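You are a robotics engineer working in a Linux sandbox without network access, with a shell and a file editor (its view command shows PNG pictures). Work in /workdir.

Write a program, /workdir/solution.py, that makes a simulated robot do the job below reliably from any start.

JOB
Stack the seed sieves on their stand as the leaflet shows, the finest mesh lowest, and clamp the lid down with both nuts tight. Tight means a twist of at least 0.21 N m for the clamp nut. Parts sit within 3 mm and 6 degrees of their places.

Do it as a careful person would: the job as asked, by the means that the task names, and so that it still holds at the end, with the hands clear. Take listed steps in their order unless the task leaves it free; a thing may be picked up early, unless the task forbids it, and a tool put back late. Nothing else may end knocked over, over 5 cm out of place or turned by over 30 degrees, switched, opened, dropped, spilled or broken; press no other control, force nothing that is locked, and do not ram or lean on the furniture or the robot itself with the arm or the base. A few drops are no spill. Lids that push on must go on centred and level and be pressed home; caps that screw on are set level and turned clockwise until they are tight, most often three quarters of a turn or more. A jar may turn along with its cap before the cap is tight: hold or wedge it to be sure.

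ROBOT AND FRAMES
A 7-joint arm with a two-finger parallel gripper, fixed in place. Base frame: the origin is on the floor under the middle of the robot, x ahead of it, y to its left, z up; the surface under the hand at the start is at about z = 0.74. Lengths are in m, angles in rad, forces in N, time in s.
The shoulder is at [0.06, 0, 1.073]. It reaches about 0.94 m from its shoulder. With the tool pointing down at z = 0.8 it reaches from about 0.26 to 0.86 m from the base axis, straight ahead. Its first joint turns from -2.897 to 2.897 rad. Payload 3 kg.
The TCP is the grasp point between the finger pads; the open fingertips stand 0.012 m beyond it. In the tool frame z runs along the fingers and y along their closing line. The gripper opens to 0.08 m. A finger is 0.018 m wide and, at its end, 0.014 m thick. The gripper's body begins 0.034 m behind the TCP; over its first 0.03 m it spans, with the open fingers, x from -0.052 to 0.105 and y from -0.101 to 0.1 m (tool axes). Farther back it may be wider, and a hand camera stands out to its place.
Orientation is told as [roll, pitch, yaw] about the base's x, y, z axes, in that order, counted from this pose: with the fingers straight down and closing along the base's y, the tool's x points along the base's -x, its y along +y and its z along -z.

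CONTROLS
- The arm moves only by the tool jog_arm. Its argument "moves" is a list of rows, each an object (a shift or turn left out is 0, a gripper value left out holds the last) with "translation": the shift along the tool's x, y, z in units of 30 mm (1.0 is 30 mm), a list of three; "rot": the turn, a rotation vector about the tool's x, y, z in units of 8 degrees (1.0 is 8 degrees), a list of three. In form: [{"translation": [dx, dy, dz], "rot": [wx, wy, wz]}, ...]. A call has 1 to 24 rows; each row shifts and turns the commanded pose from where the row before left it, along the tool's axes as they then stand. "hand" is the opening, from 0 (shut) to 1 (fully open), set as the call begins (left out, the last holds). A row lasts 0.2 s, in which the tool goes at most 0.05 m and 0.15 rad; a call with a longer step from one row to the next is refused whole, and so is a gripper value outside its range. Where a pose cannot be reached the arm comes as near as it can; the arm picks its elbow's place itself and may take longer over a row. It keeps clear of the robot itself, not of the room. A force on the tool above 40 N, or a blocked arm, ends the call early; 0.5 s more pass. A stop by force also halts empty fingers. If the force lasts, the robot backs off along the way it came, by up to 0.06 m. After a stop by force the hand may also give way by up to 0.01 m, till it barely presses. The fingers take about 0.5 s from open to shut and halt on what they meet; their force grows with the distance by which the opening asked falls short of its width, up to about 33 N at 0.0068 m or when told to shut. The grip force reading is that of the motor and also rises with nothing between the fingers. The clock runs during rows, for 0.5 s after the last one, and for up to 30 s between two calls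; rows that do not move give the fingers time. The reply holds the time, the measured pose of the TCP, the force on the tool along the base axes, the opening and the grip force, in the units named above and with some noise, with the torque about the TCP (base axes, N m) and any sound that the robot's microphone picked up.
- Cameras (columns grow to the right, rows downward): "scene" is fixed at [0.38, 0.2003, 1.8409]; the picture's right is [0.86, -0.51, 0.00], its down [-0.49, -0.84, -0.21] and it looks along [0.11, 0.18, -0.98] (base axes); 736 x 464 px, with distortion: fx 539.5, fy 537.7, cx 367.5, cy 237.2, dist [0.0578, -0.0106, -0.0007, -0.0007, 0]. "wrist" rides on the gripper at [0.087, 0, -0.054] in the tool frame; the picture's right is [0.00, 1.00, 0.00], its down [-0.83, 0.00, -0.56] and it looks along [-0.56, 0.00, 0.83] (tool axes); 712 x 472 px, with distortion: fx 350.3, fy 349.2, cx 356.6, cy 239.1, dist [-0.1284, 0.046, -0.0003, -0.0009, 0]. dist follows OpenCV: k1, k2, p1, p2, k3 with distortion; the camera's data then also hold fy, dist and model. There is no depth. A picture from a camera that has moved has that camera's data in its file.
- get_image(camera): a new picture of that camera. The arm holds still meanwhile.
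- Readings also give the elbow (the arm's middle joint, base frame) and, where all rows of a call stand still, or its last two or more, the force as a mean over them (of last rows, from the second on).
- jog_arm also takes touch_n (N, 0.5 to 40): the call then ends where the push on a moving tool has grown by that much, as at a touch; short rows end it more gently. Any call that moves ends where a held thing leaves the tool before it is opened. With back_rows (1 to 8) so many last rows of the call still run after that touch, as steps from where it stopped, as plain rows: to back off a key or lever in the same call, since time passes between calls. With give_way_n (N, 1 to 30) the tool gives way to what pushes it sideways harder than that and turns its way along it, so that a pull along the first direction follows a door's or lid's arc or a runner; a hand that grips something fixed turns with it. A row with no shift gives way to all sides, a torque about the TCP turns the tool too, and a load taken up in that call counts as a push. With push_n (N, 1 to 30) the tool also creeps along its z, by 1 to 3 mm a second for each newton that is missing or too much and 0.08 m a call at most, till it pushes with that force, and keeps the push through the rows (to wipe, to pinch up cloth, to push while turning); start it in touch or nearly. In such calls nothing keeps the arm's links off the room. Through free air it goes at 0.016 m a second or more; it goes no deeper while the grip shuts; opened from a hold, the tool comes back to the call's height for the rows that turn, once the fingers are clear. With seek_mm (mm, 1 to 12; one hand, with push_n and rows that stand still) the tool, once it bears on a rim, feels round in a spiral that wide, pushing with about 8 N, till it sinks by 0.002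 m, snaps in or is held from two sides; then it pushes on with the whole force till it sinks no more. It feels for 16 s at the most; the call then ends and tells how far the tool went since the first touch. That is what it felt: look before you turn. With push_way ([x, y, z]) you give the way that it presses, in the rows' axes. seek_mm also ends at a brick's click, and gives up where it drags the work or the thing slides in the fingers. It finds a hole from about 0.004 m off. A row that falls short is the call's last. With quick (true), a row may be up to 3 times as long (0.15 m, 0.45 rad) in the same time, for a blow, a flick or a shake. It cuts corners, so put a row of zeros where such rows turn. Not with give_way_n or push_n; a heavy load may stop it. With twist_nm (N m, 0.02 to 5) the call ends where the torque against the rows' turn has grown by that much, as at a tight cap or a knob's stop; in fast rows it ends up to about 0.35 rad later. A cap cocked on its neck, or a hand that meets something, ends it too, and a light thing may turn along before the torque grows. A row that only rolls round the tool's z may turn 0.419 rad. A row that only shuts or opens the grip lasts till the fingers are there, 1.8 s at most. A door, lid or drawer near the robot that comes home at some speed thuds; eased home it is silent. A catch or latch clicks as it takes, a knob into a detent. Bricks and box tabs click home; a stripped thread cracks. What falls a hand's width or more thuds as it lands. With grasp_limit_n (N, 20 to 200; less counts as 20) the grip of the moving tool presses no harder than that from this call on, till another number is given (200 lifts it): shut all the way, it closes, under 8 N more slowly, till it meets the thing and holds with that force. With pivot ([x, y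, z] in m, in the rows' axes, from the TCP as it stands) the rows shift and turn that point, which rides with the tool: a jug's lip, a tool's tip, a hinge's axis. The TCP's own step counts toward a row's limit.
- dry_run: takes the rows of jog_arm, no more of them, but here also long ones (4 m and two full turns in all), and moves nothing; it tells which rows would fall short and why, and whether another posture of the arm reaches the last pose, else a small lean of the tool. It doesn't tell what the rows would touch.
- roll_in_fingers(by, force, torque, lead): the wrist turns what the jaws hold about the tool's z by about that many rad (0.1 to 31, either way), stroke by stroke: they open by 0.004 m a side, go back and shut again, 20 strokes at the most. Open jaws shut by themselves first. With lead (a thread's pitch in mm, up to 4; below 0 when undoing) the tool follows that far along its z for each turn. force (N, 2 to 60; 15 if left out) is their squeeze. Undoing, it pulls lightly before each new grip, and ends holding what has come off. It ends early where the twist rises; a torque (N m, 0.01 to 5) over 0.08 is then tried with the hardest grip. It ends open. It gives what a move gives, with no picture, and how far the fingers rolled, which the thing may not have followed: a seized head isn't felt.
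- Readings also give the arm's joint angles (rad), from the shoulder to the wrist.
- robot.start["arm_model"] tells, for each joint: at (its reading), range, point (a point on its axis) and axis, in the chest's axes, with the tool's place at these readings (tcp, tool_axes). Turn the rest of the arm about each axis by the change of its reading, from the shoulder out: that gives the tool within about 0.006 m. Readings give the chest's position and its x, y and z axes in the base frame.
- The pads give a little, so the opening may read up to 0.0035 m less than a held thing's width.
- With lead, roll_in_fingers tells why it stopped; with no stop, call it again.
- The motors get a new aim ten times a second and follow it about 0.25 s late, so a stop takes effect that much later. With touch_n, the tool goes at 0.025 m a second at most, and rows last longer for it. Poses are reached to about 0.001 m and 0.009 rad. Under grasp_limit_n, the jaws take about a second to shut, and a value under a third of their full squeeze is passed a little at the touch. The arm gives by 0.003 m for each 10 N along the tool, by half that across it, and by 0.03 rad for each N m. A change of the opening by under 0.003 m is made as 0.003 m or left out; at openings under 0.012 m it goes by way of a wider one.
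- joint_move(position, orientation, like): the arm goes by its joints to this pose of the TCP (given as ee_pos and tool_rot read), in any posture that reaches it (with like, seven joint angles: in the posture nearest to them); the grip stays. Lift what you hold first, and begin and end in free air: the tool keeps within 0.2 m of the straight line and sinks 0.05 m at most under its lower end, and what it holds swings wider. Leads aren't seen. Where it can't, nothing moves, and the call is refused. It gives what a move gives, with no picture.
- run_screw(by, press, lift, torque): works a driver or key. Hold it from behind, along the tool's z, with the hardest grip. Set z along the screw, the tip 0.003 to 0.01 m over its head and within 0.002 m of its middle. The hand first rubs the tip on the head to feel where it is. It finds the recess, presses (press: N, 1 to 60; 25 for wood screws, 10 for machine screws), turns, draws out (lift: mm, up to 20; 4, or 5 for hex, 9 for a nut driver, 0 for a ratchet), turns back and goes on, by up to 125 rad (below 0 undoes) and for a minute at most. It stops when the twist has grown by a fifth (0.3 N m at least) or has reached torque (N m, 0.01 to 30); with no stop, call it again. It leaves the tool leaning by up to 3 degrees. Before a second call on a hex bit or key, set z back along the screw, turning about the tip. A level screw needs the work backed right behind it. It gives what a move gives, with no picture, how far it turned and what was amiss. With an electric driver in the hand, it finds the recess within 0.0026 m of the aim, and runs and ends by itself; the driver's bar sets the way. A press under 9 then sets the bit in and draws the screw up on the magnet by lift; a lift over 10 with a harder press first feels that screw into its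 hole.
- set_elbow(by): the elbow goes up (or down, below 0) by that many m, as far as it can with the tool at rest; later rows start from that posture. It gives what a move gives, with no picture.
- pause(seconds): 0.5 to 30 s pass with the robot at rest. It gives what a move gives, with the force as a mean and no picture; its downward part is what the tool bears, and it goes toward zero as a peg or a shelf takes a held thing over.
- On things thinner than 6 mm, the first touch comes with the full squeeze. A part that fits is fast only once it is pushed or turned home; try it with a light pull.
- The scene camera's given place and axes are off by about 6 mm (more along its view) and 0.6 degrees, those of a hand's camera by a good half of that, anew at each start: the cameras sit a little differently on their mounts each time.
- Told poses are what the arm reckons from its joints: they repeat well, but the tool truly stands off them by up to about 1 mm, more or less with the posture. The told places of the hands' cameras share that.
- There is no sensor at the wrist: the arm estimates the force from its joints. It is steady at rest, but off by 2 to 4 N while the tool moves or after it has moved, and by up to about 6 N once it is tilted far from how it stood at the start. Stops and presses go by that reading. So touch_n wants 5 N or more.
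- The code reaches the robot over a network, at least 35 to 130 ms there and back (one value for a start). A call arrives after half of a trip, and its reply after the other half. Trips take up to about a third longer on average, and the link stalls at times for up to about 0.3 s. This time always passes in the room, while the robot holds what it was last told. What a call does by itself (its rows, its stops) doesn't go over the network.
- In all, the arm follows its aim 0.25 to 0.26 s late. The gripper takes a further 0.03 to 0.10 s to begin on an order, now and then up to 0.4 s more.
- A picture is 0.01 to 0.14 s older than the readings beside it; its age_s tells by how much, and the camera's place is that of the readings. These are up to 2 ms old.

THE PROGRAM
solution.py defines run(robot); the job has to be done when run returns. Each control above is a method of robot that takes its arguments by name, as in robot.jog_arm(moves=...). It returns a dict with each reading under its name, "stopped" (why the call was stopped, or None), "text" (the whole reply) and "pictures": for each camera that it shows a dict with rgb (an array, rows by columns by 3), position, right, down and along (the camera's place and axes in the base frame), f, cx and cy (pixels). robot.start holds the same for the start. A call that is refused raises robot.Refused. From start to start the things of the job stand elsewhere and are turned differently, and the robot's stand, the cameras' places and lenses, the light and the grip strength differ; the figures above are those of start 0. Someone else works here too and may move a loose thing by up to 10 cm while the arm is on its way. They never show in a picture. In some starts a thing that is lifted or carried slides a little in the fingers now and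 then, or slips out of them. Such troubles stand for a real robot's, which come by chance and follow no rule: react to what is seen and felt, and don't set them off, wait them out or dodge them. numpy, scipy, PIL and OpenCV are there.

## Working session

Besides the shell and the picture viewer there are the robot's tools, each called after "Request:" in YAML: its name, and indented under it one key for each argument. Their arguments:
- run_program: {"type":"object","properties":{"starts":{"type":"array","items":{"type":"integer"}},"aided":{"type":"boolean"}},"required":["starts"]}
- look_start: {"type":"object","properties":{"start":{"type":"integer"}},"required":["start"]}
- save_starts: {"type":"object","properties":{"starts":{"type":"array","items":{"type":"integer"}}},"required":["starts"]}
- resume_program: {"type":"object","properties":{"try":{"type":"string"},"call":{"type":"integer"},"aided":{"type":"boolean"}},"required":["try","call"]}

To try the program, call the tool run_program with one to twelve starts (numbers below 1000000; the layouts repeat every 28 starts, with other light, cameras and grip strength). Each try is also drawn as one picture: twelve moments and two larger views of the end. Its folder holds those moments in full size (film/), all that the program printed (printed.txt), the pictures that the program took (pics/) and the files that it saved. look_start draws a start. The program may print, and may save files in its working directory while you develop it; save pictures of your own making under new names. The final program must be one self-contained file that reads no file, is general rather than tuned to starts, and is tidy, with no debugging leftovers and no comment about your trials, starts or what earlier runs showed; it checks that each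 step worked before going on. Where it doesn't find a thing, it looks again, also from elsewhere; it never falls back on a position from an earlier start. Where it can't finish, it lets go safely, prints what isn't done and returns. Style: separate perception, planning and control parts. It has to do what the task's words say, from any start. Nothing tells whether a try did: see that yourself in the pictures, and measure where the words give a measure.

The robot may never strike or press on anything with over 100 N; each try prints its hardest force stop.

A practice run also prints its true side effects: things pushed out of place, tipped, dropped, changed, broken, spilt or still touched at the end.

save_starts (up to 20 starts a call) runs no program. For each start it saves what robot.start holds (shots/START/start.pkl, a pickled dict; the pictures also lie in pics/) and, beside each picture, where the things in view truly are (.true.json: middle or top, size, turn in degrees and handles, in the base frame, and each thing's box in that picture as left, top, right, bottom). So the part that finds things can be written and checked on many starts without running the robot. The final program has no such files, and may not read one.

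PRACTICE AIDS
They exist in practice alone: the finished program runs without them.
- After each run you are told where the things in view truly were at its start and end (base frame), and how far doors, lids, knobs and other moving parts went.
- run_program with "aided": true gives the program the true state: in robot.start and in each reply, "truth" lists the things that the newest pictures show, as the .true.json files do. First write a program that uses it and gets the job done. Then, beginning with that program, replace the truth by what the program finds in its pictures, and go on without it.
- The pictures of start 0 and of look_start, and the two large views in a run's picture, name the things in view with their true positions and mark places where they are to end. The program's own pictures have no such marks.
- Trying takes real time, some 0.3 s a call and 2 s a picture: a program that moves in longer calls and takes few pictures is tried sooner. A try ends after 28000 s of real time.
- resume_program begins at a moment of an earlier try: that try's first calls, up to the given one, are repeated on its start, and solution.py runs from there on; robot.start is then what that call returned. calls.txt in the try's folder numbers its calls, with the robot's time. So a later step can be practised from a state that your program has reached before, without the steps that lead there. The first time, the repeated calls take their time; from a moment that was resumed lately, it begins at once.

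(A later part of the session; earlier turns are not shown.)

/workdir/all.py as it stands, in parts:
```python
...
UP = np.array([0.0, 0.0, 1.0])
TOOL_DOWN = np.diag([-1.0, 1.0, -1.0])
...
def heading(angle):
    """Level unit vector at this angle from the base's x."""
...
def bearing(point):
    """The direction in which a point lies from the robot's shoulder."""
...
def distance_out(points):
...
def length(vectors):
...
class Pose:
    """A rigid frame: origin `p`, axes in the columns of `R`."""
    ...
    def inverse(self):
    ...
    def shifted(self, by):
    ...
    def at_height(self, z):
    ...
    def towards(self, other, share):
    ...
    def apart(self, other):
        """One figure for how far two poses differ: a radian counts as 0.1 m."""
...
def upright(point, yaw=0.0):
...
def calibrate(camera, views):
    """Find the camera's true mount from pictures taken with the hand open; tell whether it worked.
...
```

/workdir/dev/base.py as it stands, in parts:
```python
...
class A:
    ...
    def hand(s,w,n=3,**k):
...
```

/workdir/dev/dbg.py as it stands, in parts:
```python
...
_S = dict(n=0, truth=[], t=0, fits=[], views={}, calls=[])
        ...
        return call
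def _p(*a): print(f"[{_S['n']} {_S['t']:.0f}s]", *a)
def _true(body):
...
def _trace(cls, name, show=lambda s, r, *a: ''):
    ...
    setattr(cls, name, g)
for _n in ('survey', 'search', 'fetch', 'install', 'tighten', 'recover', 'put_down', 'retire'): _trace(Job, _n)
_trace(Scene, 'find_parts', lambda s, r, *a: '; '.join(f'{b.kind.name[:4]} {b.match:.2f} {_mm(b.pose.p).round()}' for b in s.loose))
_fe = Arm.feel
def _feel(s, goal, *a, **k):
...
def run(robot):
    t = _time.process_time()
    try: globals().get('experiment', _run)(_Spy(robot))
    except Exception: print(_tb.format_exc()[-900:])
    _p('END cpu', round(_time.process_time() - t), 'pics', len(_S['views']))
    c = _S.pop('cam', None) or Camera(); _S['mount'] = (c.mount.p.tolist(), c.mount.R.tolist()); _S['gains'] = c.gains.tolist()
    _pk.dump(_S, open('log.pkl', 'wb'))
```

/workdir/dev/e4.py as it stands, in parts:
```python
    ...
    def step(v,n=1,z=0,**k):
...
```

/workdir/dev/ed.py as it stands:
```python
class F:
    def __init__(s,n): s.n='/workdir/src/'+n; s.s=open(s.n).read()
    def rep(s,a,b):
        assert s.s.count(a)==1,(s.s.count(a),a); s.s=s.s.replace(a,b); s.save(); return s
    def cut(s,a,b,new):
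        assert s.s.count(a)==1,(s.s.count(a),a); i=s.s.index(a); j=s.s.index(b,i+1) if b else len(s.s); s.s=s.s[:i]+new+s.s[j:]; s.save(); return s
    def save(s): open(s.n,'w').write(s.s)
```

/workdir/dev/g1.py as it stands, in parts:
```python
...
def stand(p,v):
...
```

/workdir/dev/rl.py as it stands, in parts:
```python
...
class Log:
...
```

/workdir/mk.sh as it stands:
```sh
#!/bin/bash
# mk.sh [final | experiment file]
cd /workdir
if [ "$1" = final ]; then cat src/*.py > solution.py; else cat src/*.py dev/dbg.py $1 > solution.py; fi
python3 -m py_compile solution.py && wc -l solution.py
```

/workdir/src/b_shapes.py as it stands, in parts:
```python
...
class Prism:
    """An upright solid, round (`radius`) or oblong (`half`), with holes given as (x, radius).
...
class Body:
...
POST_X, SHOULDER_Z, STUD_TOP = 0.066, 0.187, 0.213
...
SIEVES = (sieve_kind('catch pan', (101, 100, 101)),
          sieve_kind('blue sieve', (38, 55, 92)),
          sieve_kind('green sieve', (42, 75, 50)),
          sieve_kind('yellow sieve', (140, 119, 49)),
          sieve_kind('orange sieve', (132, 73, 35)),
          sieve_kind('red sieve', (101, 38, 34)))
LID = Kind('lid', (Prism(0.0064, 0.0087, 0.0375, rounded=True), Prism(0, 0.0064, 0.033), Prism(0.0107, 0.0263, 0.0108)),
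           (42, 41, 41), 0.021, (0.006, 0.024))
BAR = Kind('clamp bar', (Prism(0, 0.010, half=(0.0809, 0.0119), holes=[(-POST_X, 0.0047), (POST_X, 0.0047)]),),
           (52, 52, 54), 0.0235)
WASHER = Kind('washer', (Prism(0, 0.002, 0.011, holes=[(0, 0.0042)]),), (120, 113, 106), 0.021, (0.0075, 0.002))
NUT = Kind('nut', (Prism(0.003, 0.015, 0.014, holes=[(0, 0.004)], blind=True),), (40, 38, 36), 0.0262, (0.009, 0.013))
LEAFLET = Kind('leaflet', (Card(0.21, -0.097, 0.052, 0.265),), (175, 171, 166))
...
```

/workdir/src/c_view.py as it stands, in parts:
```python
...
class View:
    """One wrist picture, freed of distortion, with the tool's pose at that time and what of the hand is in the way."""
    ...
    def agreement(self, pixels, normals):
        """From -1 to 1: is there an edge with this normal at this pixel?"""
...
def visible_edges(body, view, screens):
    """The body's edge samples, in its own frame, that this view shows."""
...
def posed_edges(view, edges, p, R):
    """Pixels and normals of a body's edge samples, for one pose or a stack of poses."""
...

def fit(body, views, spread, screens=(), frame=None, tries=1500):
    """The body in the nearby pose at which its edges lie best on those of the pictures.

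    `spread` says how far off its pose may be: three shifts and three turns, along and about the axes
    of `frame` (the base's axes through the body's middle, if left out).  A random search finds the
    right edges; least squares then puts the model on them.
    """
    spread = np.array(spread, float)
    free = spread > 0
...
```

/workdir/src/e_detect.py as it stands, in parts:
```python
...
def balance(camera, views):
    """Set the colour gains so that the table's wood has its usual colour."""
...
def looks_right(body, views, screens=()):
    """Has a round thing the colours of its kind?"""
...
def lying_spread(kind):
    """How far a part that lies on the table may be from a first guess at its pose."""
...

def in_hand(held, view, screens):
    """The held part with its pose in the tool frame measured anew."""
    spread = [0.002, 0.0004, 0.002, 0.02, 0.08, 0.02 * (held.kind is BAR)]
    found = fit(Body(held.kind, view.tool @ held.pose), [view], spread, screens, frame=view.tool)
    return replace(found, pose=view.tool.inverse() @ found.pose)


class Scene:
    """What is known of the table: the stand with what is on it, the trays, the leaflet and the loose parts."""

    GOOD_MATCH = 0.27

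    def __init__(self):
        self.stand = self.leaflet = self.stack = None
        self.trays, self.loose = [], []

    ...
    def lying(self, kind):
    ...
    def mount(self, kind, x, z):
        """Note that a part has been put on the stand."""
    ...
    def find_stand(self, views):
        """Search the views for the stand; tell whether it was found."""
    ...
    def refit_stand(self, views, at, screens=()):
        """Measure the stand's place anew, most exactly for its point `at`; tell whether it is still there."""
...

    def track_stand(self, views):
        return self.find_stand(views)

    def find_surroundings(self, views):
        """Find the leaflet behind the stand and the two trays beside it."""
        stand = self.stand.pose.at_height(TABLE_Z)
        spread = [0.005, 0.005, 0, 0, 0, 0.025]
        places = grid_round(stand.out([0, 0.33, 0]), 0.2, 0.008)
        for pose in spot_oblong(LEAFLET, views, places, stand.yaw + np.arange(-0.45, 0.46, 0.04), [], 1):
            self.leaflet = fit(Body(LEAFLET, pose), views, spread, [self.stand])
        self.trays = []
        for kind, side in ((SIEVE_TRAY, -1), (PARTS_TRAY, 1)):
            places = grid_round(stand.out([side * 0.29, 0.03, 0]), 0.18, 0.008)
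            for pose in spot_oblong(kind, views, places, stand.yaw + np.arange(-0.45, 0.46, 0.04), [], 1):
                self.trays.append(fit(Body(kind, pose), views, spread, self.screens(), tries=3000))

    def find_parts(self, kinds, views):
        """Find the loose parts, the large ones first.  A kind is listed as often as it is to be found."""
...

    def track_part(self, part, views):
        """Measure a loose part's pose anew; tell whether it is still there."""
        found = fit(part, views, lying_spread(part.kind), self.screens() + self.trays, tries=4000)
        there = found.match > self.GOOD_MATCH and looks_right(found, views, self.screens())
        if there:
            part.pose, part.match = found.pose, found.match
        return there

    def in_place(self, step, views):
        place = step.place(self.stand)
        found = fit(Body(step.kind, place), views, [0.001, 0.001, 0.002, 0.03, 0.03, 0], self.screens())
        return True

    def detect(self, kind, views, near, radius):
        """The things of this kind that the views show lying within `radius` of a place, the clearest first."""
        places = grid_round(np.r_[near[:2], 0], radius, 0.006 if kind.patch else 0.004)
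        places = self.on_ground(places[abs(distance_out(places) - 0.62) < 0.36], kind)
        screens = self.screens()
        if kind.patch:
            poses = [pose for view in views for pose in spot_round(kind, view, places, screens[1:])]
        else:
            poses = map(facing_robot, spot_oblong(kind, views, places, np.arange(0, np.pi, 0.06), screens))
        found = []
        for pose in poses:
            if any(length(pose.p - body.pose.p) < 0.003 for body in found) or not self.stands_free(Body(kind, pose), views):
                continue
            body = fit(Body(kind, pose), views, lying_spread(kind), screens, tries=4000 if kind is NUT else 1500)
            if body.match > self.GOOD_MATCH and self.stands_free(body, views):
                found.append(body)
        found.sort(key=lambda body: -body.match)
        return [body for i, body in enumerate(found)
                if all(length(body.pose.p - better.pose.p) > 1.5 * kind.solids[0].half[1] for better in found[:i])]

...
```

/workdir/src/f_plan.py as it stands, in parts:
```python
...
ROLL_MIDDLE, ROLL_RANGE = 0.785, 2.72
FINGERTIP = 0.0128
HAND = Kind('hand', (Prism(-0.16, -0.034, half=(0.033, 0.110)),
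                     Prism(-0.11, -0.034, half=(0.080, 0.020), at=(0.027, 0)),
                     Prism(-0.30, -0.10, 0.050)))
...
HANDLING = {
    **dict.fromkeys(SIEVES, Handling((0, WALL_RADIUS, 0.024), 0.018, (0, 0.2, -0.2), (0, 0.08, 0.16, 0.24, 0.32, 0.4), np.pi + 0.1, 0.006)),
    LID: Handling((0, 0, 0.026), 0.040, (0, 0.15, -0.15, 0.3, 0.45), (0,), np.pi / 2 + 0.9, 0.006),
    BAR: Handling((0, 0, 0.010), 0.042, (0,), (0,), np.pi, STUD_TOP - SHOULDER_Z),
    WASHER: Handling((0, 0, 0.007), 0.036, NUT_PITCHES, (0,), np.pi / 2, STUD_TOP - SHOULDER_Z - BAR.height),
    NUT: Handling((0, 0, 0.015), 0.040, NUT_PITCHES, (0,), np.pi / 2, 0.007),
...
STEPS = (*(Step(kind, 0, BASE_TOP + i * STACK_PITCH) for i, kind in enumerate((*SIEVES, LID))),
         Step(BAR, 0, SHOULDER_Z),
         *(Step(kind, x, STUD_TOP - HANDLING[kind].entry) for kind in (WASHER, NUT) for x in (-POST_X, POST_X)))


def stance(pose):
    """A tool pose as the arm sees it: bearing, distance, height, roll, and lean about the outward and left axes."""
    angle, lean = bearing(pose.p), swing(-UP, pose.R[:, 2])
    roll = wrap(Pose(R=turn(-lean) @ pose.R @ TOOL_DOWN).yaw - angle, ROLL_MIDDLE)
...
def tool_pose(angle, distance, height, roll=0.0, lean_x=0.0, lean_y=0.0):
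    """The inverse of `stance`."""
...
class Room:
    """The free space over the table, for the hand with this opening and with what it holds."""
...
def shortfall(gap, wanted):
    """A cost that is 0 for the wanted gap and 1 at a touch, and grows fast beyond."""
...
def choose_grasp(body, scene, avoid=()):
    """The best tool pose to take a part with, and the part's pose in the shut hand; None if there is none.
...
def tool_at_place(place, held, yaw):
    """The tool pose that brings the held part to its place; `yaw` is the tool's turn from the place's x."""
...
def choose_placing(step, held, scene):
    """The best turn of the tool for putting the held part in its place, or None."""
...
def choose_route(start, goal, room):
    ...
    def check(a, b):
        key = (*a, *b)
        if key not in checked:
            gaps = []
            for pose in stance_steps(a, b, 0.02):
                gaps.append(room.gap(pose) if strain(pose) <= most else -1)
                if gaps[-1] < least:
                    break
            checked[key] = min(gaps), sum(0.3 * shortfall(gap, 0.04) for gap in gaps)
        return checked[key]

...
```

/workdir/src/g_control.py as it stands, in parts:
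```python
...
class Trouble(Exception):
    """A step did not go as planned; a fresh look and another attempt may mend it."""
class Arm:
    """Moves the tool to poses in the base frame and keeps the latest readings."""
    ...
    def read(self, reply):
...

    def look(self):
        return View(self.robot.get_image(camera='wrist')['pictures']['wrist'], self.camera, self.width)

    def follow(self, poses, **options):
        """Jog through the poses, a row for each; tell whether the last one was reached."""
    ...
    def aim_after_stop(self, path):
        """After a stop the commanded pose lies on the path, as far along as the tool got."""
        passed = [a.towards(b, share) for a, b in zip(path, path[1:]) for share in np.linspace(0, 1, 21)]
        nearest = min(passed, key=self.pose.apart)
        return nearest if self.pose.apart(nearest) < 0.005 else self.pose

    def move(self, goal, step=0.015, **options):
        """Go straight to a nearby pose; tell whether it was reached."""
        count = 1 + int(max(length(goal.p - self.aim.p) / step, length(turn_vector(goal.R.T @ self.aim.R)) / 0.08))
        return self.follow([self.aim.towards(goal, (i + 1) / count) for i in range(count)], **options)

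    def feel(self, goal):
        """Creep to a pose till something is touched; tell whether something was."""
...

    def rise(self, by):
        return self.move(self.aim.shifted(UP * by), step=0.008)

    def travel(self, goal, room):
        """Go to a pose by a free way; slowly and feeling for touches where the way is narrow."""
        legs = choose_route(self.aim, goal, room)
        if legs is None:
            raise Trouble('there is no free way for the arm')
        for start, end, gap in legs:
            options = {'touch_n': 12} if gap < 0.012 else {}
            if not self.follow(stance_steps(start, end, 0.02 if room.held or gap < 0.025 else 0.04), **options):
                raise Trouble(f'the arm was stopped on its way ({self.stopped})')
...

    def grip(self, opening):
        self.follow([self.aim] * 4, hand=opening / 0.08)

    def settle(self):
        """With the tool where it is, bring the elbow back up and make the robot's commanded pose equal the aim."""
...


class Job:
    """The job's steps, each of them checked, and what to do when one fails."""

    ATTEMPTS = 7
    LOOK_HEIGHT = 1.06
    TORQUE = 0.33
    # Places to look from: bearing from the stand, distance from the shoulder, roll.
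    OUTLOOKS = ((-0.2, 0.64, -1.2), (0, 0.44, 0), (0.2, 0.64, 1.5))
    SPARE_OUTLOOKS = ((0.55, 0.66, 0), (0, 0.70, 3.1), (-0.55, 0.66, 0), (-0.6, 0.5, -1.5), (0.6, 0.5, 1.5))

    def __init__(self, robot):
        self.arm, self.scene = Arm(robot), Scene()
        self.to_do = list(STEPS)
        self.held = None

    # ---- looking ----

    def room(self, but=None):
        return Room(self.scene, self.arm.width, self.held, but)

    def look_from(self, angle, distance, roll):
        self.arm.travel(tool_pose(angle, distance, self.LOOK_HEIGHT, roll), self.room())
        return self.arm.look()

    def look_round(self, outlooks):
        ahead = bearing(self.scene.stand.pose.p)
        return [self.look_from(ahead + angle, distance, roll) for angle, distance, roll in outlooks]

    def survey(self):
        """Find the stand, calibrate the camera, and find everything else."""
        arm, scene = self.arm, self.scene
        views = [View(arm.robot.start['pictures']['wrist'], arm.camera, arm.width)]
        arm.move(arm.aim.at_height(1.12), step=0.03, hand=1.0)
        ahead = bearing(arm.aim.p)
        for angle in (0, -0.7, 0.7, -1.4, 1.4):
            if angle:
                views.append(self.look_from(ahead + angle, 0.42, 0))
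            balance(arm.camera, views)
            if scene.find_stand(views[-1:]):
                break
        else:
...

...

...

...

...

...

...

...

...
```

View /workdir/v/m.png

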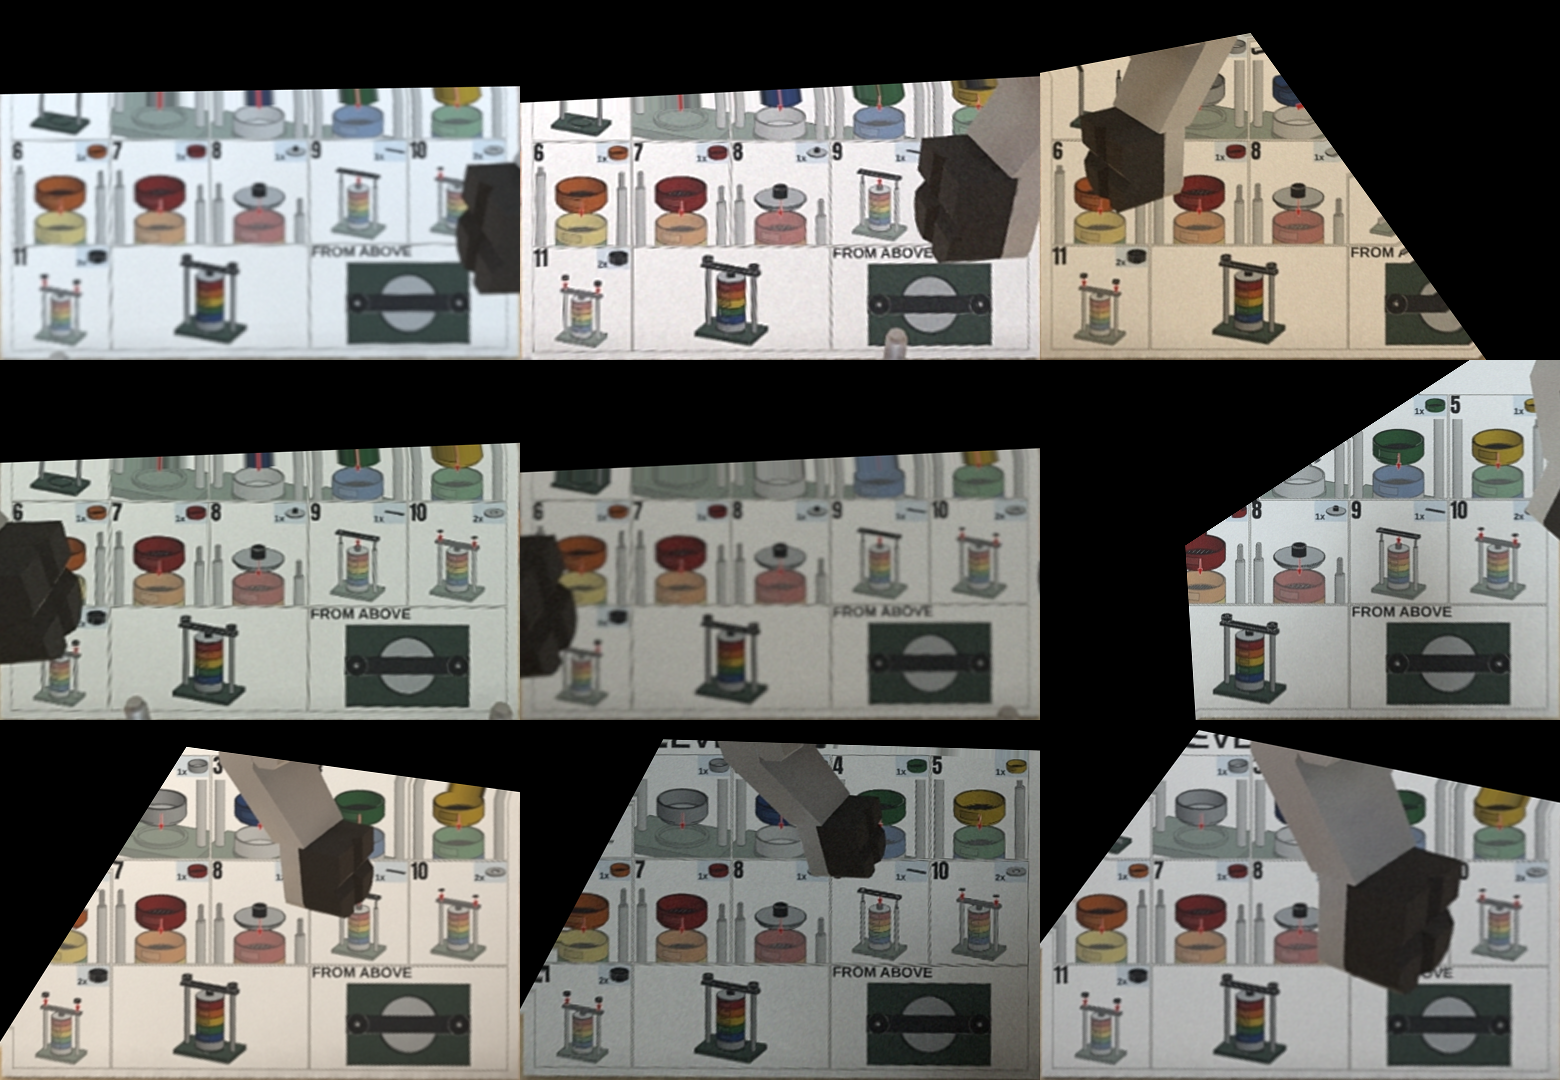

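```bash
cd /workdir/dev && cat > p1.py <<'E'
from ed import F
f=F('b_shapes.py')
f.rep("Prism(0.0064, 0.0087, 0.0375, rounded=True), Prism(0, 0.0064, 0.033), Prism(0.0107, 0.0263, 0.0108)","Prism(0.0065, 0.0086, 0.0375, rounded=True), Prism(0, 0.0065, 0.033), Prism(0.011, 0.0264, 0.0108)")
f.rep("Prism(0, 0.002, 0.011, holes","Prism(0, 0.002, 0.0109, holes")
f.rep("Prism(0.003, 0.015, 0.014, holes=[(0, 0.004)], blind=True)","Prism(0.0041, 0.015, 0.0139, holes=[(0, 0.0042)], blind=True)")
f=F('c_view.py')
f.rep('''def fit(body, views, spread''','''def match_in(view, body, screens):
    """How well the body's edges agree with this one picture."""
    edges = visible_edges(body, view, screens)
    return view.agreement(*posed_edges(view, edges, body.pose.p, body.pose.R)).mean() if len(edges) >= 12 else 0.0


def fit(body, views, spread''')
f=F('e_detect.py')
f.cut('def in_hand(','class Scene','''def in_hand(held, view, screens):
    """The held part with its pose in the tool frame measured anew.

    One picture tells distance poorly, so a plain downward slide is believed unless another pose fits much better.
    """
    body = Body(held.kind, view.tool @ held.pose)
    slid = fit(body, [view], [0, 0, 0.002, 0, 0, 0], screens, tries=200)
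    spread = [0.002, 0.0004, 0.002, 0.02, 0.08, 0.02 * (held.kind is BAR)]
    moved = fit(slid, [view], spread, screens, frame=view.tool)
    found = moved if moved.match > slid.match + 0.1 * (held.kind in (LID, WASHER, NUT)) else slid
    return replace(found, pose=view.tool.inverse() @ found.pose)


''')
f.cut('    def track_stand(','    def find_surroundings','')
f.cut('    def track_part(','    def detect(','''    def track_part(self, part, views):
        """Measure a loose part's pose anew; tell whether the newest view shows it there."""
        screens = self.screens() + self.trays
        found = fit(part, views, lying_spread(part.kind), screens, tries=4000)
        there = match_in(views[-1], found, screens) > self.GOOD_MATCH and looks_right(found, views[-1:], self.screens())
        if there:
            part.pose, part.match = found.pose, found.match
        return there

    def shows_in_place(self, step, views):
        """Do the views show the step's part in its place on the stand?"""
        place = step.place(self.stand)
        lean = 0.01 if step.kind is BAR else 0.03
        found = fit(Body(step.kind, place), views, [0.001, 0.001, 0.002, lean, lean, 0], self.screens())
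        off = place.inverse() @ found.pose
        return (found.match > self.GOOD_MATCH and length(off.p[:2]) < 0.003 and abs(off.p[2]) < 0.004 and off.tilt < 0.09
                and looks_right(found, views, self.screens()))

''')
f=F('f_plan.py')
f.rep("checked[key] = min(gaps), sum(0.3 * shortfall(gap, 0.04) for gap in gaps)","checked[key] = min(gaps), sum(shortfall(gap, 0.04) + 0.06 * (min(gaps) < NARROW) for gap in gaps)")
f.rep("FINGERTIP = 0.0128\n","FINGERTIP = 0.0128\nNARROW = 0.012\n")
f.rep('''for kind in (WASHER, NUT) for x in (-POST_X, POST_X)))
''','''for kind in (WASHER, NUT) for x in (-POST_X, POST_X)))
NUT_SEAT = SHOULDER_Z + BAR.height + WASHER.height
THREAD_PITCH = 0.00125
# Sideways shifts to try when a part does not enter its place.
SEARCH_PATTERN = [np.zeros(3)] + [radius * heading(i * np.pi / 3) for radius in (0.001, 0.002) for i in (0, 3, 1, 4, 2, 5)]
''')
f=F('g_control.py')
f.cut('''        """After a stop the commanded''','    def move(','''        """After a stop the commanded pose is the measured one, or lies on the path as far along as the tool got."""
        passed = [a.towards(b, share) for a, b in zip(path, path[1:]) for share in np.linspace(0, 1, 21)]
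        nearest = min(passed, key=self.pose.apart)
        return self.pose if 'measured' in self.stopped or self.pose.apart(nearest) > 0.005 else nearest

''')
f.rep("if gap < 0.012 else {}","if gap < NARROW else {}")
f.rep('''    def settle(self):''','''    def screw(self, by, torque):
        """Turn what is between the fingers clockwise; tell whether the torque was reached."""
        self.read(self.robot.roll_in_fingers(by=by, force=20, torque=torque, lead=1000 * THREAD_PITCH))
        self.aim = self.pose
        return 'torque' in (self.stopped or '')

    def settle(self):''')
f.cut('class Job:',None,'''class Job:
    """The job's steps, each of them checked, and what to do when one fails."""

    ATTEMPTS = 8
    LOOK_HEIGHT = 1.06
    TORQUE = 0.33
    # Places to look from: bearing from the stand, distance from the shoulder, roll.
    OUTLOOKS = ((-0.2, 0.64, -1.2), (0, 0.44, 0), (0.2, 0.64, 1.5))
    SPARE_OUTLOOKS = ((0.55, 0.66, 0), (0, 0.70, 3.1), (-0.55, 0.66, 0), (-0.6, 0.5, -1.5), (0.6, 0.5, 1.5))

    def __init__(self, robot):
        self.arm, self.scene = Arm(robot), Scene()
        self.troubles = (Trouble, robot.Refused)
        self.to_place = list(STEPS)
        self.to_tighten = [step for step in STEPS if step.kind is NUT]
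        self.held = None    # the part in the fingers, with its pose in the tool frame
        self.grasps = []    # the tool poses with which the present part has been tried

    # ---- looking ----

    def room(self, but=None):
        return Room(self.scene, self.arm.width, self.held, but)

    def look_from(self, angle, distance, roll):
        self.arm.travel(tool_pose(angle, distance, self.LOOK_HEIGHT, roll), self.room())
        return self.arm.look(self.held)

    def look_round(self, outlooks):
        ahead = bearing(self.scene.stand.pose.p)
        return [self.look_from(ahead + angle, distance, roll) for angle, distance, roll in outlooks]

    def survey(self):
        """Find the stand, calibrate the camera, and find everything else."""
        arm, scene = self.arm, self.scene
        views = [View(arm.robot.start['pictures']['wrist'], arm.camera, arm.width)]
        arm.move(arm.aim.at_height(1.12), step=0.03, hand=1.0)
        ahead = bearing(arm.aim.p)
        for angle in (0, -0.7, 0.7, -1.4, 1.4):
            if angle:
                views.append(self.look_from(ahead + angle, 0.42, 0))
            balance(arm.camera, views)
            if scene.find_stand(views[-1:]):
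                break
        else:
            raise Trouble('the stand is nowhere to be seen')
        views = views[-1:] + self.look_round((*self.OUTLOOKS, (0, distance_out(scene.stand.pose.p), 1.5)))
        balance(arm.camera, views)
        if not calibrate(arm.camera, views) or not scene.find_stand(views[1:]):
            raise Trouble('the stand cannot be made out')
        scene.find_surroundings(views[1:])
        scene.find_parts([step.kind for step in self.to_place], views[1:])

    def search(self, kind):
        """Look over the table anew, and from further places till a part of this kind is seen or held."""
        self.arm.travel(tool_pose(bearing(self.arm.aim.p), 0.5, self.LOOK_HEIGHT), self.room())
        if not self.held:
            self.arm.grip(0.08)
        views = self.look_round(self.OUTLOOKS)
        if not self.scene.find_stand(views):
            raise Trouble('the stand cannot be made out')
        for outlook in () if self.held else (*self.SPARE_OUTLOOKS, None):
            self.scene.find_parts([step.kind for step in self.to_place], views)
            if self.scene.lying(kind) or not outlook:
                break
            views += self.look_round([outlook])

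    # ---- taking a part ----

    def plan_grasp(self, part):
        grasp = choose_grasp(part, self.scene, self.grasps)
        if grasp is None:
            raise Trouble(f'the {part.kind.name} lies where the hand cannot take it')
        return grasp

    def fetch(self, kind):
        """Take a part from the table."""
        arm, scene, how = self.arm, self.scene, HANDLING[kind]
        if not scene.lying(kind):
            raise Trouble(f'no {kind.name} is to be seen')
        part, views = scene.lying(kind)[0], []
        for height in (0.14, 0.05):
            tool, _ = self.plan_grasp(part)
            arm.travel(tool.shifted(UP * height), self.room(part))
            if not views:
                arm.grip(0.06)
            views.append(arm.look())
            if not scene.track_part(part, views):
                raise Trouble(f'the {kind.name} is no longer where it was')
        tool, hold = self.plan_grasp(part)
        self.grasps.append(tool)
        arm.grip(how.opening)
        arm.travel(tool.shifted(UP * 0.045), self.room(part))
        arm.lower(tool)
        if arm.pose.p[2] > tool.p[2] + 0.003:
            raise Trouble(f'the fingers met something above the {kind.name}')
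        arm.grip(0)
        if not arm.holds(kind):
            raise Trouble(f'the fingers did not shut on the {kind.name}')
        scene.loose.remove(part)
        slack = (tool.p - arm.pose.p) @ arm.pose.R * (1, 0, 1)
        self.held = Body(kind, hold.shifted(slack))
        arm.rise(0.05)
        self.check_hold()

    def check_hold(self):
        """See how the part now lies in the fingers; gives the view."""
        arm, kind = self.arm, self.held.kind
        view = arm.look()
        if not arm.holds(kind):
            raise Trouble(f'the {kind.name} has left the fingers')
        self.held = in_hand(self.held, view, self.scene.screens())
        if self.held.match < Scene.GOOD_MATCH:
            raise Trouble(f'the {kind.name} does not lie in the fingers as it should')
        view.hand.append(Body(kind, view.tool @ self.held.pose))
        return view

    def put_back(self):
        """Set the held part down where it was taken from."""
        tool = self.grasps[-1]
        self.arm.travel(tool.shifted(UP * 0.05), self.room())
        self.arm.lower(tool.shifted(UP * -0.004), creep=0.02)
        self.let_go(self.held.kind)

    def let_go(self, kind):
        self.arm.grip(max(self.arm.width + 0.006, HANDLING[kind].opening))
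        self.held = None
        self.arm.rise(0.04)

    # ---- putting a part on the stand ----

    def install(self, step):
        """Put the held part in its place and let go of it."""
        arm, scene, how = self.arm, self.scene, HANDLING[step.kind]
        yaw = choose_placing(step, self.held, scene)
        if yaw is None:
            raise Trouble(f'{step} lies too crooked in the fingers')

        def over(height):
            return tool_at_place(step.place(scene.stand), self.held, yaw).shifted(UP * height)

        def seated():
            """How high the part stays when the fingertips come to rest before it does."""
            return max(0, FINGERTIP - self.held.pose.p[2]) if step.kind is WASHER else 0

        def home():
            return arm.holds(step.kind) and arm.pose.p[2] < over(seated() + 0.003).p[2]

        away = scene.stand.pose.R[:, 1]
        hover, views = how.entry + 0.012, []
        before = {BAR: 0.05 * UP - 0.045 * away, LID: 0.03 * UP, **dict.fromkeys(SIEVES, -0.09 * away)}
        before = before.get(step.kind, 0.02 * UP - 0.05 * over(0).R[:, 0] * (1, 1, 0))
        for offset in (before, 0):
            arm.travel(over(hover).shifted(offset), self.room())
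            views.append(self.check_hold())
            if step.kind is BAR and len(views) > 1:
                break
            if not scene.refit_stand(views, (step.x, 0, step.z + how.entry)):
                raise Trouble('the stand is no longer where it was')
        for offset in SEARCH_PATTERN:
            arm.move(over(how.entry + 0.003).shifted(offset), step=0.004)
            arm.feel(over(seated() - 0.004).shifted(offset))
            if not home():
                self.check_hold()
            if home():
                break
        else:
            raise Trouble(f'{step} does not go home')
        self.let_go(step.kind)
        if not scene.shows_in_place(step, [arm.look()]):
            raise Trouble(f'{step} does not sit in its place')

    def inspect(self, step):
        """Look at the step's place from two sides; tell whether its part sits there."""
        views = []
        for turned in (-0.6, 0.6):
            over = self.scene.stand.pose @ upright([step.x, 0, STUD_TOP + 0.045], np.pi / 2 + turned)
            self.arm.travel(over @ Pose(R=TOOL_DOWN), self.room())
            views.append(self.arm.look())
        return self.scene.refit_stand(views, (step.x, 0, step.z)) and self.scene.shows_in_place(step, views)

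    def place(self, step, attempt):
        """One attempt at bringing a part to its place, from wherever it is now."""
        if attempt:
            if self.held and self.arm.holds(step.kind):
                self.arm.rise(0.03)
            else:
                self.let_go(step.kind)
            if self.held and attempt % 2 == 0:
                self.put_back()
            self.search(step.kind)
        missing = len(self.scene.lying(step.kind)) < [other.kind for other in self.to_place].count(step.kind)
        if self.held or not (self.grasps and missing and self.inspect(step)):
            if not self.held:
                self.fetch(step.kind)
            self.install(step)
        self.scene.mount(step.kind, step.x, step.z)
        self.grasps = []

    def tighten(self, step, attempt):
        """One attempt at running a nut down its stud till it is tight."""
        arm, scene, how = self.arm, self.scene, HANDLING[NUT]
        if attempt:
            self.let_go(NUT)
        z = step.z if attempt == 0 else NUT_SEAT + 0.002

        def tool():
            return scene.stand.pose @ upright([step.x, 0, z], how.facing) @ Pose(how.point, TOOL_DOWN)

        for _ in range(4):
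            arm.travel(tool().shifted(UP * 0.04), self.room())
            arm.grip(how.opening)
            if not scene.refit_stand([arm.look()], (step.x, 0, z)):
                raise Trouble('the stand is no longer where it was')
            arm.lower(tool())
            if arm.pose.p[2] > tool().p[2] + 0.003:
                raise Trouble(f'the fingers met something above {step}')
            tight = arm.screw(18, self.TORQUE)
            arm.rise(0.04)
            if tight:
                break
            z = max(z - 0.0035, NUT_SEAT + 0.001)
        if not tight or not scene.shows_in_place(replace(step, z=NUT_SEAT), [arm.look()]):
            raise Trouble(f'{step} does not come down tight')

    # ---- the whole job ----

    def persist(self, action, steps):
        """Work off a list of steps, with fresh attempts at those that fail."""
        while steps:
            for attempt in range(self.ATTEMPTS):
                try:
                    action(steps[0], attempt)
                    break
                except self.troubles as trouble:
                    print(f'Attempt {attempt + 1} with {steps[0]}: {trouble}.')
            else:
                raise Trouble(f'all attempts with {steps[0]} have failed')
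            steps.pop(0)

    def retire(self):
        """Set down what is still held and take the hand clear."""
        with suppress(*self.troubles):
            if self.held and self.arm.holds(self.held.kind):
                self.arm.rise(0.03)
                self.put_back()
        with suppress(*self.troubles):
            self.let_go(self.to_place[0].kind if self.to_place else NUT)
            self.arm.travel(tool_pose(bearing(self.arm.aim.p), 0.4, 1.1), self.room())

    def run(self):
        try:
            self.survey()
            self.persist(self.place, self.to_place)
            self.persist(self.tighten, self.to_tighten)
            print('The sieves are stacked and the lid is clamped down with both nuts tight.')
        except self.troubles as trouble:
            undone = [f'place {step}' for step in self.to_place] + [f'tighten {step}' for step in self.to_tighten]
            print(f"Stopping, as {trouble}.  Not done: {', '.join(undone)}.")
        self.retire()


def run(robot):
    Job(robot).run()
''')
f.rep('''    def look(self):
        return View(self.robot.get_image(camera='wrist')['pictures']['wrist'], self.camera, self.width)
''','''    def look(self, held=None):
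        reply = self.robot.get_image(camera='wrist')
        self.read(reply)
        view = View(reply['pictures']['wrist'], self.camera, self.width)
        if held:
            view.hand.append(Body(held.kind, view.tool @ held.pose))
        return view

    def holds(self, kind):
        return abs(self.width - kind.grip) < 0.0025
''')
f.rep('''    def rise(self, by):''','''    def lower(self, goal, creep=0.006):
        """Go down to a pose, creeping over the last part of the way, or till something is touched."""
        if self.move(goal.shifted(UP * creep), touch_n=7):
            self.feel(goal)

    def rise(self, by):''')
f.rep("hand=opening / 0.08)","hand=min(opening / 0.08, 1.0))")
E
python3 p1.py && python3 - <<'E'
import sys; sys.path.insert(0,'/workdir/dev')
from rl import *
L=Log('014_8')
for c in L.calls:
    if c[1]=='get_image': print({k:v for k,v in c[3].items() if k!='truth'}); break
for c in L.calls:
    if c[1]=='roll_in_fingers': print({k:v for k,v in c[3].items() if k not in('truth','text')})
E
```

```text
{'stopped': None, 'text': 'taken', 'taken': ''}
{'stopped': None, 'time': 562.7, 'ee_pos': [0.5757, 0.2674, 0.9566], 'tool_rot': [0.01, 0.0, -1.221], 'ft_force': [-0.7, 0.1, 1.0], 'mean force': [-0.95, 0.3, 0.7], 'torque': [0.03, -0.07, -0.04], 'width': 0.0425, 'grasp_force': 0.0, 'joint angles': [0.475, 0.229, 0.003, 2.086, -0.003, 0.817, 1.702], 'elbow': [0.1951, 0.0699, 1.3619], 'chest position': [0.0, 0.0002, 1.0729], 'chest axes': [[1.0, 0.0, 0.0], [0.0, 1.0, 0.0], [0.0, 0.0, 1.0]], 'fingers rolled': 17.279, 'strokes': 7}
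{'stopped': None, 'time': 630.3, 'ee_pos': [0.5756, 0.2683, 0.9526], 'tool_rot': [0.007, 0.014, -1.222], 'ft_force': [-1.0, 1.5, 0.4], 'mean force': [-1.05, 1.35, 0.31], 'torque': [-0.23, -0.2, -0.14], 'width': 0.0425, 'grasp_force': 0.1, 'joint angles': [0.454, 0.237, 0.024, 2.086, 0.01, 0.81, 1.693], 'elbow': [0.1978, 0.0688, 1.361], 'chest position': [0.0, 0.0002, 1.0729], 'chest axes': [[1.0, 0.0, 0.0], [0.0, 1.0, 0.0], [0.0, 0.0, 1.0]], 'fingers rolled': 17.279, 'strokes': 7}
{'stopped': 'the twist at the wrist rose to the torque asked for', 'time': 663.1, 'ee_pos': [0.5751, 0.2688, 0.9539], 'tool_rot': [0.0, 0.002, 0.441], 'ft_force': [-1.7, 0.8, 1.4], 'mean force': [-1.5, 0.93, 1.42], 'torque': [-0.11, -0.21, -0.04], 'width': 0.0428, 'grasp_force': 0.2, 'joint angles': [0.302, 0.243, 0.185, 2.075, -0.061, 0.831, 0.082], 'elbow': [0.203, 0.0609, 1.36], 'chest position': [0.0, 0.0002, 1.0729], 'chest axes': [[1.0, 0.0, 0.0], [0.0, 1.0, 0.0], [0.0, 0.0, 1.0]], 'fingers rolled': 3.648, 'strokes': 4}
```

```bash
cd /workdir/dev && cat > p2.py <<'E'
from ed import F
f=F('g_control.py')
f.rep('''        reply = self.robot.get_image(camera='wrist')
        self.read(reply)
        view = View(reply['pictures']['wrist'], self.camera, self.width)
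''','''        view = View(self.robot.get_image(camera='wrist')['pictures']['wrist'], self.camera, self.width)
''')
f.rep('''        self.to_place = list(STEPS)
        self.to_tighten = [step for step in STEPS if step.kind is NUT]
''','''        left, right = STEPS[-2:]
        self.to_do = [(self.place, step) for step in STEPS[:-1]]
        self.to_do += [(self.tighten, left), (self.place, right), (self.tighten, right), (self.retighten, left)]
''')
f.rep('''    # ---- looking ----
''','''    def loose_kinds(self):
        return [step.kind for action, step in self.to_do if action == self.place]

    # ---- looking ----
''')
f.rep("scene.find_parts([step.kind for step in self.to_place], views[1:])","scene.find_parts(self.loose_kinds(), views[1:])")
f.rep("find_parts([step.kind for step in self.to_place], views)","find_parts(self.loose_kinds(), views)")
f.rep("[other.kind for other in self.to_place].count(step.kind)","self.loose_kinds().count(step.kind)")
f.rep('''        if attempt:
            if self.held and self.arm.holds(step.kind):
                self.arm.rise(0.03)
            else:
                self.let_go(step.kind)
            if self.held''','''        if attempt:
            self.back_off(step.kind)
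            if self.held''')
f.rep('''    # ---- putting a part on the stand''','''    def back_off(self, kind):
        """After a failed step, lift the hand clear, with the part only if it is properly held."""
        self.arm.follow([self.arm.aim] * 2)
        if self.held and self.arm.holds(kind):
            self.arm.rise(0.03)
        else:
            self.let_go(kind)

    # ---- putting a part on the stand''')
f.rep('''            self.let_go(NUT)
        z = step.z if attempt == 0 else NUT_SEAT + 0.002
''','''            self.back_off(NUT)
        z = step.z if attempt == 0 else NUT_SEAT + 0.002
''')
f.cut('''    # ---- the whole job ----''','def run(robot)','''    def retighten(self, step, attempt):
        """Make sure that the first nut is still tight now that the second one is."""
        self.tighten(replace(step, z=NUT_SEAT + 0.001), attempt)

    # ---- the whole job ----

    def persist(self, action, step):
        """Do a step, with fresh attempts if it fails."""
        for attempt in range(self.ATTEMPTS):
            try:
                return action(step, attempt)
            except self.troubles as trouble:
                print(f'Attempt {attempt + 1} to {action.__name__} {step}: {trouble}.')
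        raise Trouble(f'all attempts to {action.__name__} {step} have failed')

    def retire(self):
        """Set down what is still held and take the hand clear."""
        with suppress(*self.troubles):
            if self.to_do:
                self.back_off(self.to_do[0][1].kind)
            if self.held:
                self.put_back()
            self.arm.travel(tool_pose(bearing(self.arm.aim.p), 0.4, 1.1), self.room())

    def run(self):
        try:
            self.survey()
            while self.to_do:
                self.persist(*self.to_do[0])
                self.to_do.pop(0)
            print('The sieves are stacked and the lid is clamped down with both nuts tight.')
        except self.troubles as trouble:
            undone = ', '.join(f'{action.__name__} {step}' for action, step in self.to_do)
            print(f'Stopping, as {trouble}.  Not done: {undone}.')
        self.retire()


''')
s=open('dbg.py').read()
s=s.replace('''def _p(*a): print(f"[{_S['n']} {_S['t']:.0f}s]", *a)''','''_L = []
def _p(*a): _L.append(' '.join(map(str, (f"[{_S['n']} {_S['t']:.0f}s]", *a))))
_print = print
def print(*a): _p('PRINT', *a); _print(f"[{_S['n']}]", *a)''')
s=s.replace("'recover', 'put_down', 'retire'","'put_back', 'inspect', 'retire'")
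s=s.replace("    _pk.dump(_S, open('log.pkl', 'wb'))","    _S['text'] = '\\n'.join(_L); open('log.txt', 'w').write(_S['text'] + '\\n')\n    _pk.dump(_S, open('log.pkl', 'wb'))")
s=s.replace("_fe = Arm.feel","""_trace(Scene, 'shows_in_place', lambda s, r, *a: str(r))
_mi = match_in
def match_in(*a):
    r = _mi(*a); _p('    match_in', round(float(r), 2)); return r
_fe = Arm.feel""")
open('dbg.py','w').write(s)
E
python3 p2.py && cd .. && ./mk.sh
```

```text
1554 solution.py
```

Request:
run_program:
  starts: [21,0,8,13]
  aided: true

```text
start 21: the program ran to its end; ended at 993 s after 465 calls; force stops 0; side effects: none; picture: runs/015_start21/film.png
truly, at the start (base frame, m): sieve stand middle [0.605, 0.334, 0.846], turned -49.0 degrees; catch pan middle [0.561, 0.519, 0.76], turned 42.0 degrees; blue sieve middle [0.352, 0.647, 0.76], turned -55.0 degrees; green sieve middle [0.502, 0.623, 0.76], turned -55.0 degrees; yellow sieve middle [0.471, 0.474, 0.76], turned -55.0 degrees; orange sieve middle [0.443, 0.709, 0.76], turned -55.0 degrees; red sieve middle [0.248, 0.504, 0.755], turned -31.0 degrees; sieve lid middle [0.78, 0.137, 0.758], turned 35.0 degrees; clamp bar middle [0.735, 0.025, 0.758], turned -57.0 degrees; steel washer middle [0.807, 0.06, 0.754], turned -57.0 degrees; steel washer middle [0.84, 0.01, 0.754], turned -57.0 degrees; clamp nut middle [0.895, 0.183, 0.747], turned 104.0 degrees; clamp nut middle [0.926, 0.061, 0.752], turned 168.0 degrees
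truly, at the end (base frame, m): sieve stand middle [0.604, 0.334, 0.846], turned -48.0 degrees; catch pan middle [0.605, 0.334, 0.771], turned 96.0 degrees; blue sieve middle [0.605, 0.335, 0.795], turned -92.0 degrees; green sieve middle [0.604, 0.335, 0.819], turned -80.0 degrees; yellow sieve middle [0.605, 0.335, 0.843], turned -45.0 degrees; orange sieve middle [0.604, 0.335, 0.867], turned -89.0 degrees; red sieve middle [0.605, 0.335, 0.891], turned -70.0 degrees; sieve lid middle [0.605, 0.336, 0.913], turned 67.0 degrees; clamp bar middle [0.605, 0.334, 0.932], turned -48.0 degrees; steel washer middle [0.648, 0.286, 0.938], turned -38.0 degrees; steel washer middle [0.56, 0.383, 0.938], turned -36.0 degrees; clamp nut middle [0.56, 0.384, 0.947], turned -73.0 degrees; clamp nut middle [0.926, 0.061, 0.752], turned 168.0 degrees
[138] Attempt 1 to place the orange sieve: the orange sieve is no longer where it was.
[380] Attempt 1 to g the left nut: the left nut does not come down tight.
[392] Attempt 2 to g the left nut: the left nut does not come down tight.
[404] Attempt 3 to g the left nut: the left nut does not come down tight.
[415] Attempt 4 to g the left nut: the left nut does not come down tight.
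[426] Attempt 5 to g the left nut: the left nut does not come down tight.
[437] Attempt 6 to g the left nut: the left nut does not come down tight.
[449] Attempt 7 to g the left nut: the left nut does not come down tight.
[461] Attempt 8 to g the left nut: the left nut does not come down tight.
[461] Stopping, as all attempts to g the left nut have failed.  Not done: g the left nut, place the right nut, g the right nut, retighten the left nut.

start 0: the program ran to its end; ended at 1043 s after 459 calls; force stops 0; side effects: none; picture: runs/015_start0/film.png
truly, at the start (base frame, m): sieve stand middle [0.522, 0.402, 0.846], turned -62.0 degrees; catch pan middle [0.503, 0.591, 0.76], turned -59.0 degrees; blue sieve middle [0.3, 0.713, 0.76], turned -59.0 degrees; green sieve middle [0.448, 0.68, 0.76], turned -59.0 degrees; yellow sieve middle [0.409, 0.533, 0.76], turned -59.0 degrees; orange sieve middle [0.394, 0.77, 0.76], turned -59.0 degrees; red sieve middle [0.332, 0.612, 0.76], turned -80.0 degrees; sieve lid middle [0.617, 0.257, 0.758], turned 130.0 degrees; clamp bar middle [0.659, 0.109, 0.758], turned -58.0 degrees; steel washer middle [0.732, 0.144, 0.754], turned -58.0 degrees; steel washer middle [0.764, 0.093, 0.754], turned -58.0 degrees; clamp nut middle [0.858, 0.135, 0.752], turned -131.0 degrees; clamp nut middle [0.741, 0.266, 0.752], turned -6.0 degrees; clamp parts tray middle [0.696, 0.192, 0.746], turned -58.0 degrees
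truly, at the end (base frame, m): sieve stand middle [0.52, 0.403, 0.846], turned -61.0 degrees; catch pan middle [0.52, 0.403, 0.771], turned -14.0 degrees; blue sieve middle [0.52, 0.403, 0.795], turned -103.0 degrees; green sieve middle [0.52, 0.403, 0.819], turned -48.0 degrees; yellow sieve middle [0.52, 0.403, 0.843], turned -71.0 degrees; orange sieve middle [0.52, 0.403, 0.867], turned -108.0 degrees; red sieve middle [0.52, 0.403, 0.891], turned -128.0 degrees; sieve lid middle [0.52, 0.404, 0.913], turned 95.0 degrees; clamp bar middle [0.52, 0.404, 0.932], turned -61.0 degrees; steel washer middle [0.552, 0.345, 0.938], turned -50.0 degrees; steel washer middle [0.488, 0.461, 0.938], turned -32.0 degrees; clamp nut middle [0.858, 0.135, 0.752], turned -131.0 degrees; clamp nut middle [0.488, 0.461, 0.947], turned 10.0 degrees
[72] Attempt 1 to place the green sieve: the green sieve is no longer where it was.
[280] Attempt 1 to place the right washer: no washer is to be seen.
[371] Attempt 1 to g the left nut: the left nut does not come down tight.
[383] Attempt 2 to g the left nut: the left nut does not come down tight.
[396] Attempt 3 to g the left nut: the left nut does not come down tight.
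[407] Attempt 4 to g the left nut: the left nut does not come down tight.
[420] Attempt 5 to g the left nut: the left nut does not come down tight.
[431] Attempt 6 to g the left nut: the left nut does not come down tight.
[444] Attempt 7 to g the left nut: the left nut does not come down tight.
[455] Attempt 8 to g the left nut: the left nut does not come down tight.
[455] Stopping, as all attempts to g the left nut have failed.  Not done: g the left nut, place the right nut, g the right nut, retighten the left nut.

start 8: the program ran to its end; ended at 932 s after 438 calls; force stops 0; side effects: none; picture: runs/015_start8/film.png
truly, at the start (base frame, m): sieve stand middle [0.598, 0.207, 0.846], turned -70.0 degrees; catch pan middle [0.694, 0.409, 0.76], turned -78.0 degrees; blue sieve middle [0.543, 0.592, 0.76], turned -78.0 degrees; green sieve middle [0.672, 0.512, 0.76], turned -78.0 degrees; yellow sieve middle [0.565, 0.375, 0.76], turned 41.0 degrees; orange sieve middle [0.65, 0.614, 0.76], turned -78.0 degrees; red sieve middle [0.564, 0.489, 0.76], turned -78.0 degrees; sieve lid middle [0.722, -0.035, 0.758], turned -7.0 degrees; clamp bar middle [0.654, -0.116, 0.758], turned -80.0 degrees; steel washer middle [0.734, -0.112, 0.754], turned -80.0 degrees; steel washer middle [0.745, -0.171, 0.754], turned -80.0 degrees; clamp nut middle [0.859, -0.076, 0.747], turned -71.0 degrees; clamp nut middle [0.763, 0.095, 0.752], turned -157.0 degrees
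truly, at the end (base frame, m): sieve stand middle [0.598, 0.208, 0.846], turned -70.0 degrees; catch pan middle [0.598, 0.208, 0.771], turned -11.0 degrees; blue sieve middle [0.598, 0.208, 0.795], turned -119.0 degrees; green sieve middle [0.598, 0.209, 0.819], turned -108.0 degrees; yellow sieve middle [0.598, 0.209, 0.843], turned 72.0 degrees; orange sieve middle [0.598, 0.209, 0.867], turned -107.0 degrees; red sieve middle [0.598, 0.209, 0.891], turned -112.0 degrees; sieve lid middle [0.598, 0.209, 0.913], turned 17.0 degrees; clamp bar middle [0.598, 0.208, 0.932], turned -70.0 degrees; steel washer middle [0.62, 0.146, 0.938], turned -50.0 degrees; steel washer middle [0.575, 0.27, 0.938], turned -57.0 degrees; clamp nut middle [0.859, -0.076, 0.747], turned -71.0 degrees; clamp nut middle [0.575, 0.27, 0.947], turned -94.0 degrees
[352] Attempt 1 to g the left nut: the left nut does not come down tight.
[364] Attempt 2 to g the left nut: the left nut does not come down tight.
[377] Attempt 3 to g the left nut: the left nut does not come down tight.
[390] Attempt 4 to g the left nut: the left nut does not come down tight.
[401] Attempt 5 to g the left nut: the left nut does not come down tight.
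[412] Attempt 6 to g the left nut: the left nut does not come down tight.
[423] Attempt 7 to g the left nut: the left nut does not come down tight.
[434] Attempt 8 to g the left nut: the left nut does not come down tight.
[434] Stopping, as all attempts to g the left nut have failed.  Not done: g the left nut, place the right nut, g the right nut, retighten the left nut.

start 13: the program ran to its end; ended at 851 s after 424 calls; force stops 1, the hardest at 48 N; side effects: none; picture: runs/015_start13/film.png
truly, at the start (base frame, m): sieve stand middle [0.471, 0.335, 0.846], turned -54.0 degrees; catch pan middle [0.481, 0.548, 0.76], turned -56.0 degrees; blue sieve middle [0.269, 0.652, 0.76], turned 78.0 degrees; green sieve middle [0.423, 0.636, 0.76], turned -56.0 degrees; yellow sieve middle [0.389, 0.487, 0.76], turned -56.0 degrees; orange sieve middle [0.365, 0.723, 0.76], turned -56.0 degrees; red sieve middle [0.173, 0.482, 0.755], turned 59.0 degrees; sieve lid middle [0.631, 0.236, 0.758], turned 31.0 degrees; clamp bar middle [0.646, 0.064, 0.758], turned -56.0 degrees; steel washer middle [0.718, 0.1, 0.754], turned -56.0 degrees; steel washer middle [0.751, 0.05, 0.754], turned -56.0 degrees; clamp nut middle [0.779, 0.193, 0.752], turned 60.0 degrees; clamp nut middle [0.882, 0.072, 0.749], turned -7.0 degrees; clamp parts tray middle [0.681, 0.147, 0.746], turned -56.0 degrees
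truly, at the end (base frame, m): sieve stand middle [0.47, 0.335, 0.846], turned -54.0 degrees; catch pan middle [0.471, 0.336, 0.771], turned 8.0 degrees; blue sieve middle [0.471, 0.335, 0.795], turned 32.0 degrees; green sieve middle [0.471, 0.335, 0.819], turned -92.0 degrees; yellow sieve middle [0.471, 0.335, 0.843], turned -28.0 degrees; orange sieve middle [0.471, 0.336, 0.867], turned -97.0 degrees; red sieve middle [0.471, 0.336, 0.891], turned 8.0 degrees; sieve lid middle [0.471, 0.336, 0.913], turned 125.0 degrees; clamp bar middle [0.471, 0.335, 0.932], turned -54.0 degrees; steel washer middle [0.51, 0.283, 0.938], turned -49.0 degrees; clamp nut middle [0.431, 0.388, 0.947], turned 66.0 degrees; clamp nut middle [0.882, 0.072, 0.749], turned -7.0 degrees; sieve tray middle [0.377, 0.605, 0.744], turned -56.0 degrees; sieve leaflet middle [0.711, 0.555, 0.873], turned -58.0 degrees
[353] Attempt 1 to g the left nut: the left nut does not come down tight.
[365] Attempt 2 to g the left nut: the left nut does not come down tight.
[384] Attempt 3 to g the left nut: the fingers met something above the left nut.
[392] Attempt 4 to g the left nut: the fingers met something above the left nut.
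[399] Attempt 5 to g the left nut: the fingers met something above the left nut.
[406] Attempt 6 to g the left nut: the fingers met something above the left nut.
[413] Attempt 7 to g the left nut: the fingers met something above the left nut.
[420] Attempt 8 to g the left nut: the fingers met something above the left nut.
[420] Stopping, as all attempts to g the left nut have failed.  Not done: g the left nut, place the right nut, g the right nut, retighten the left nut.
```

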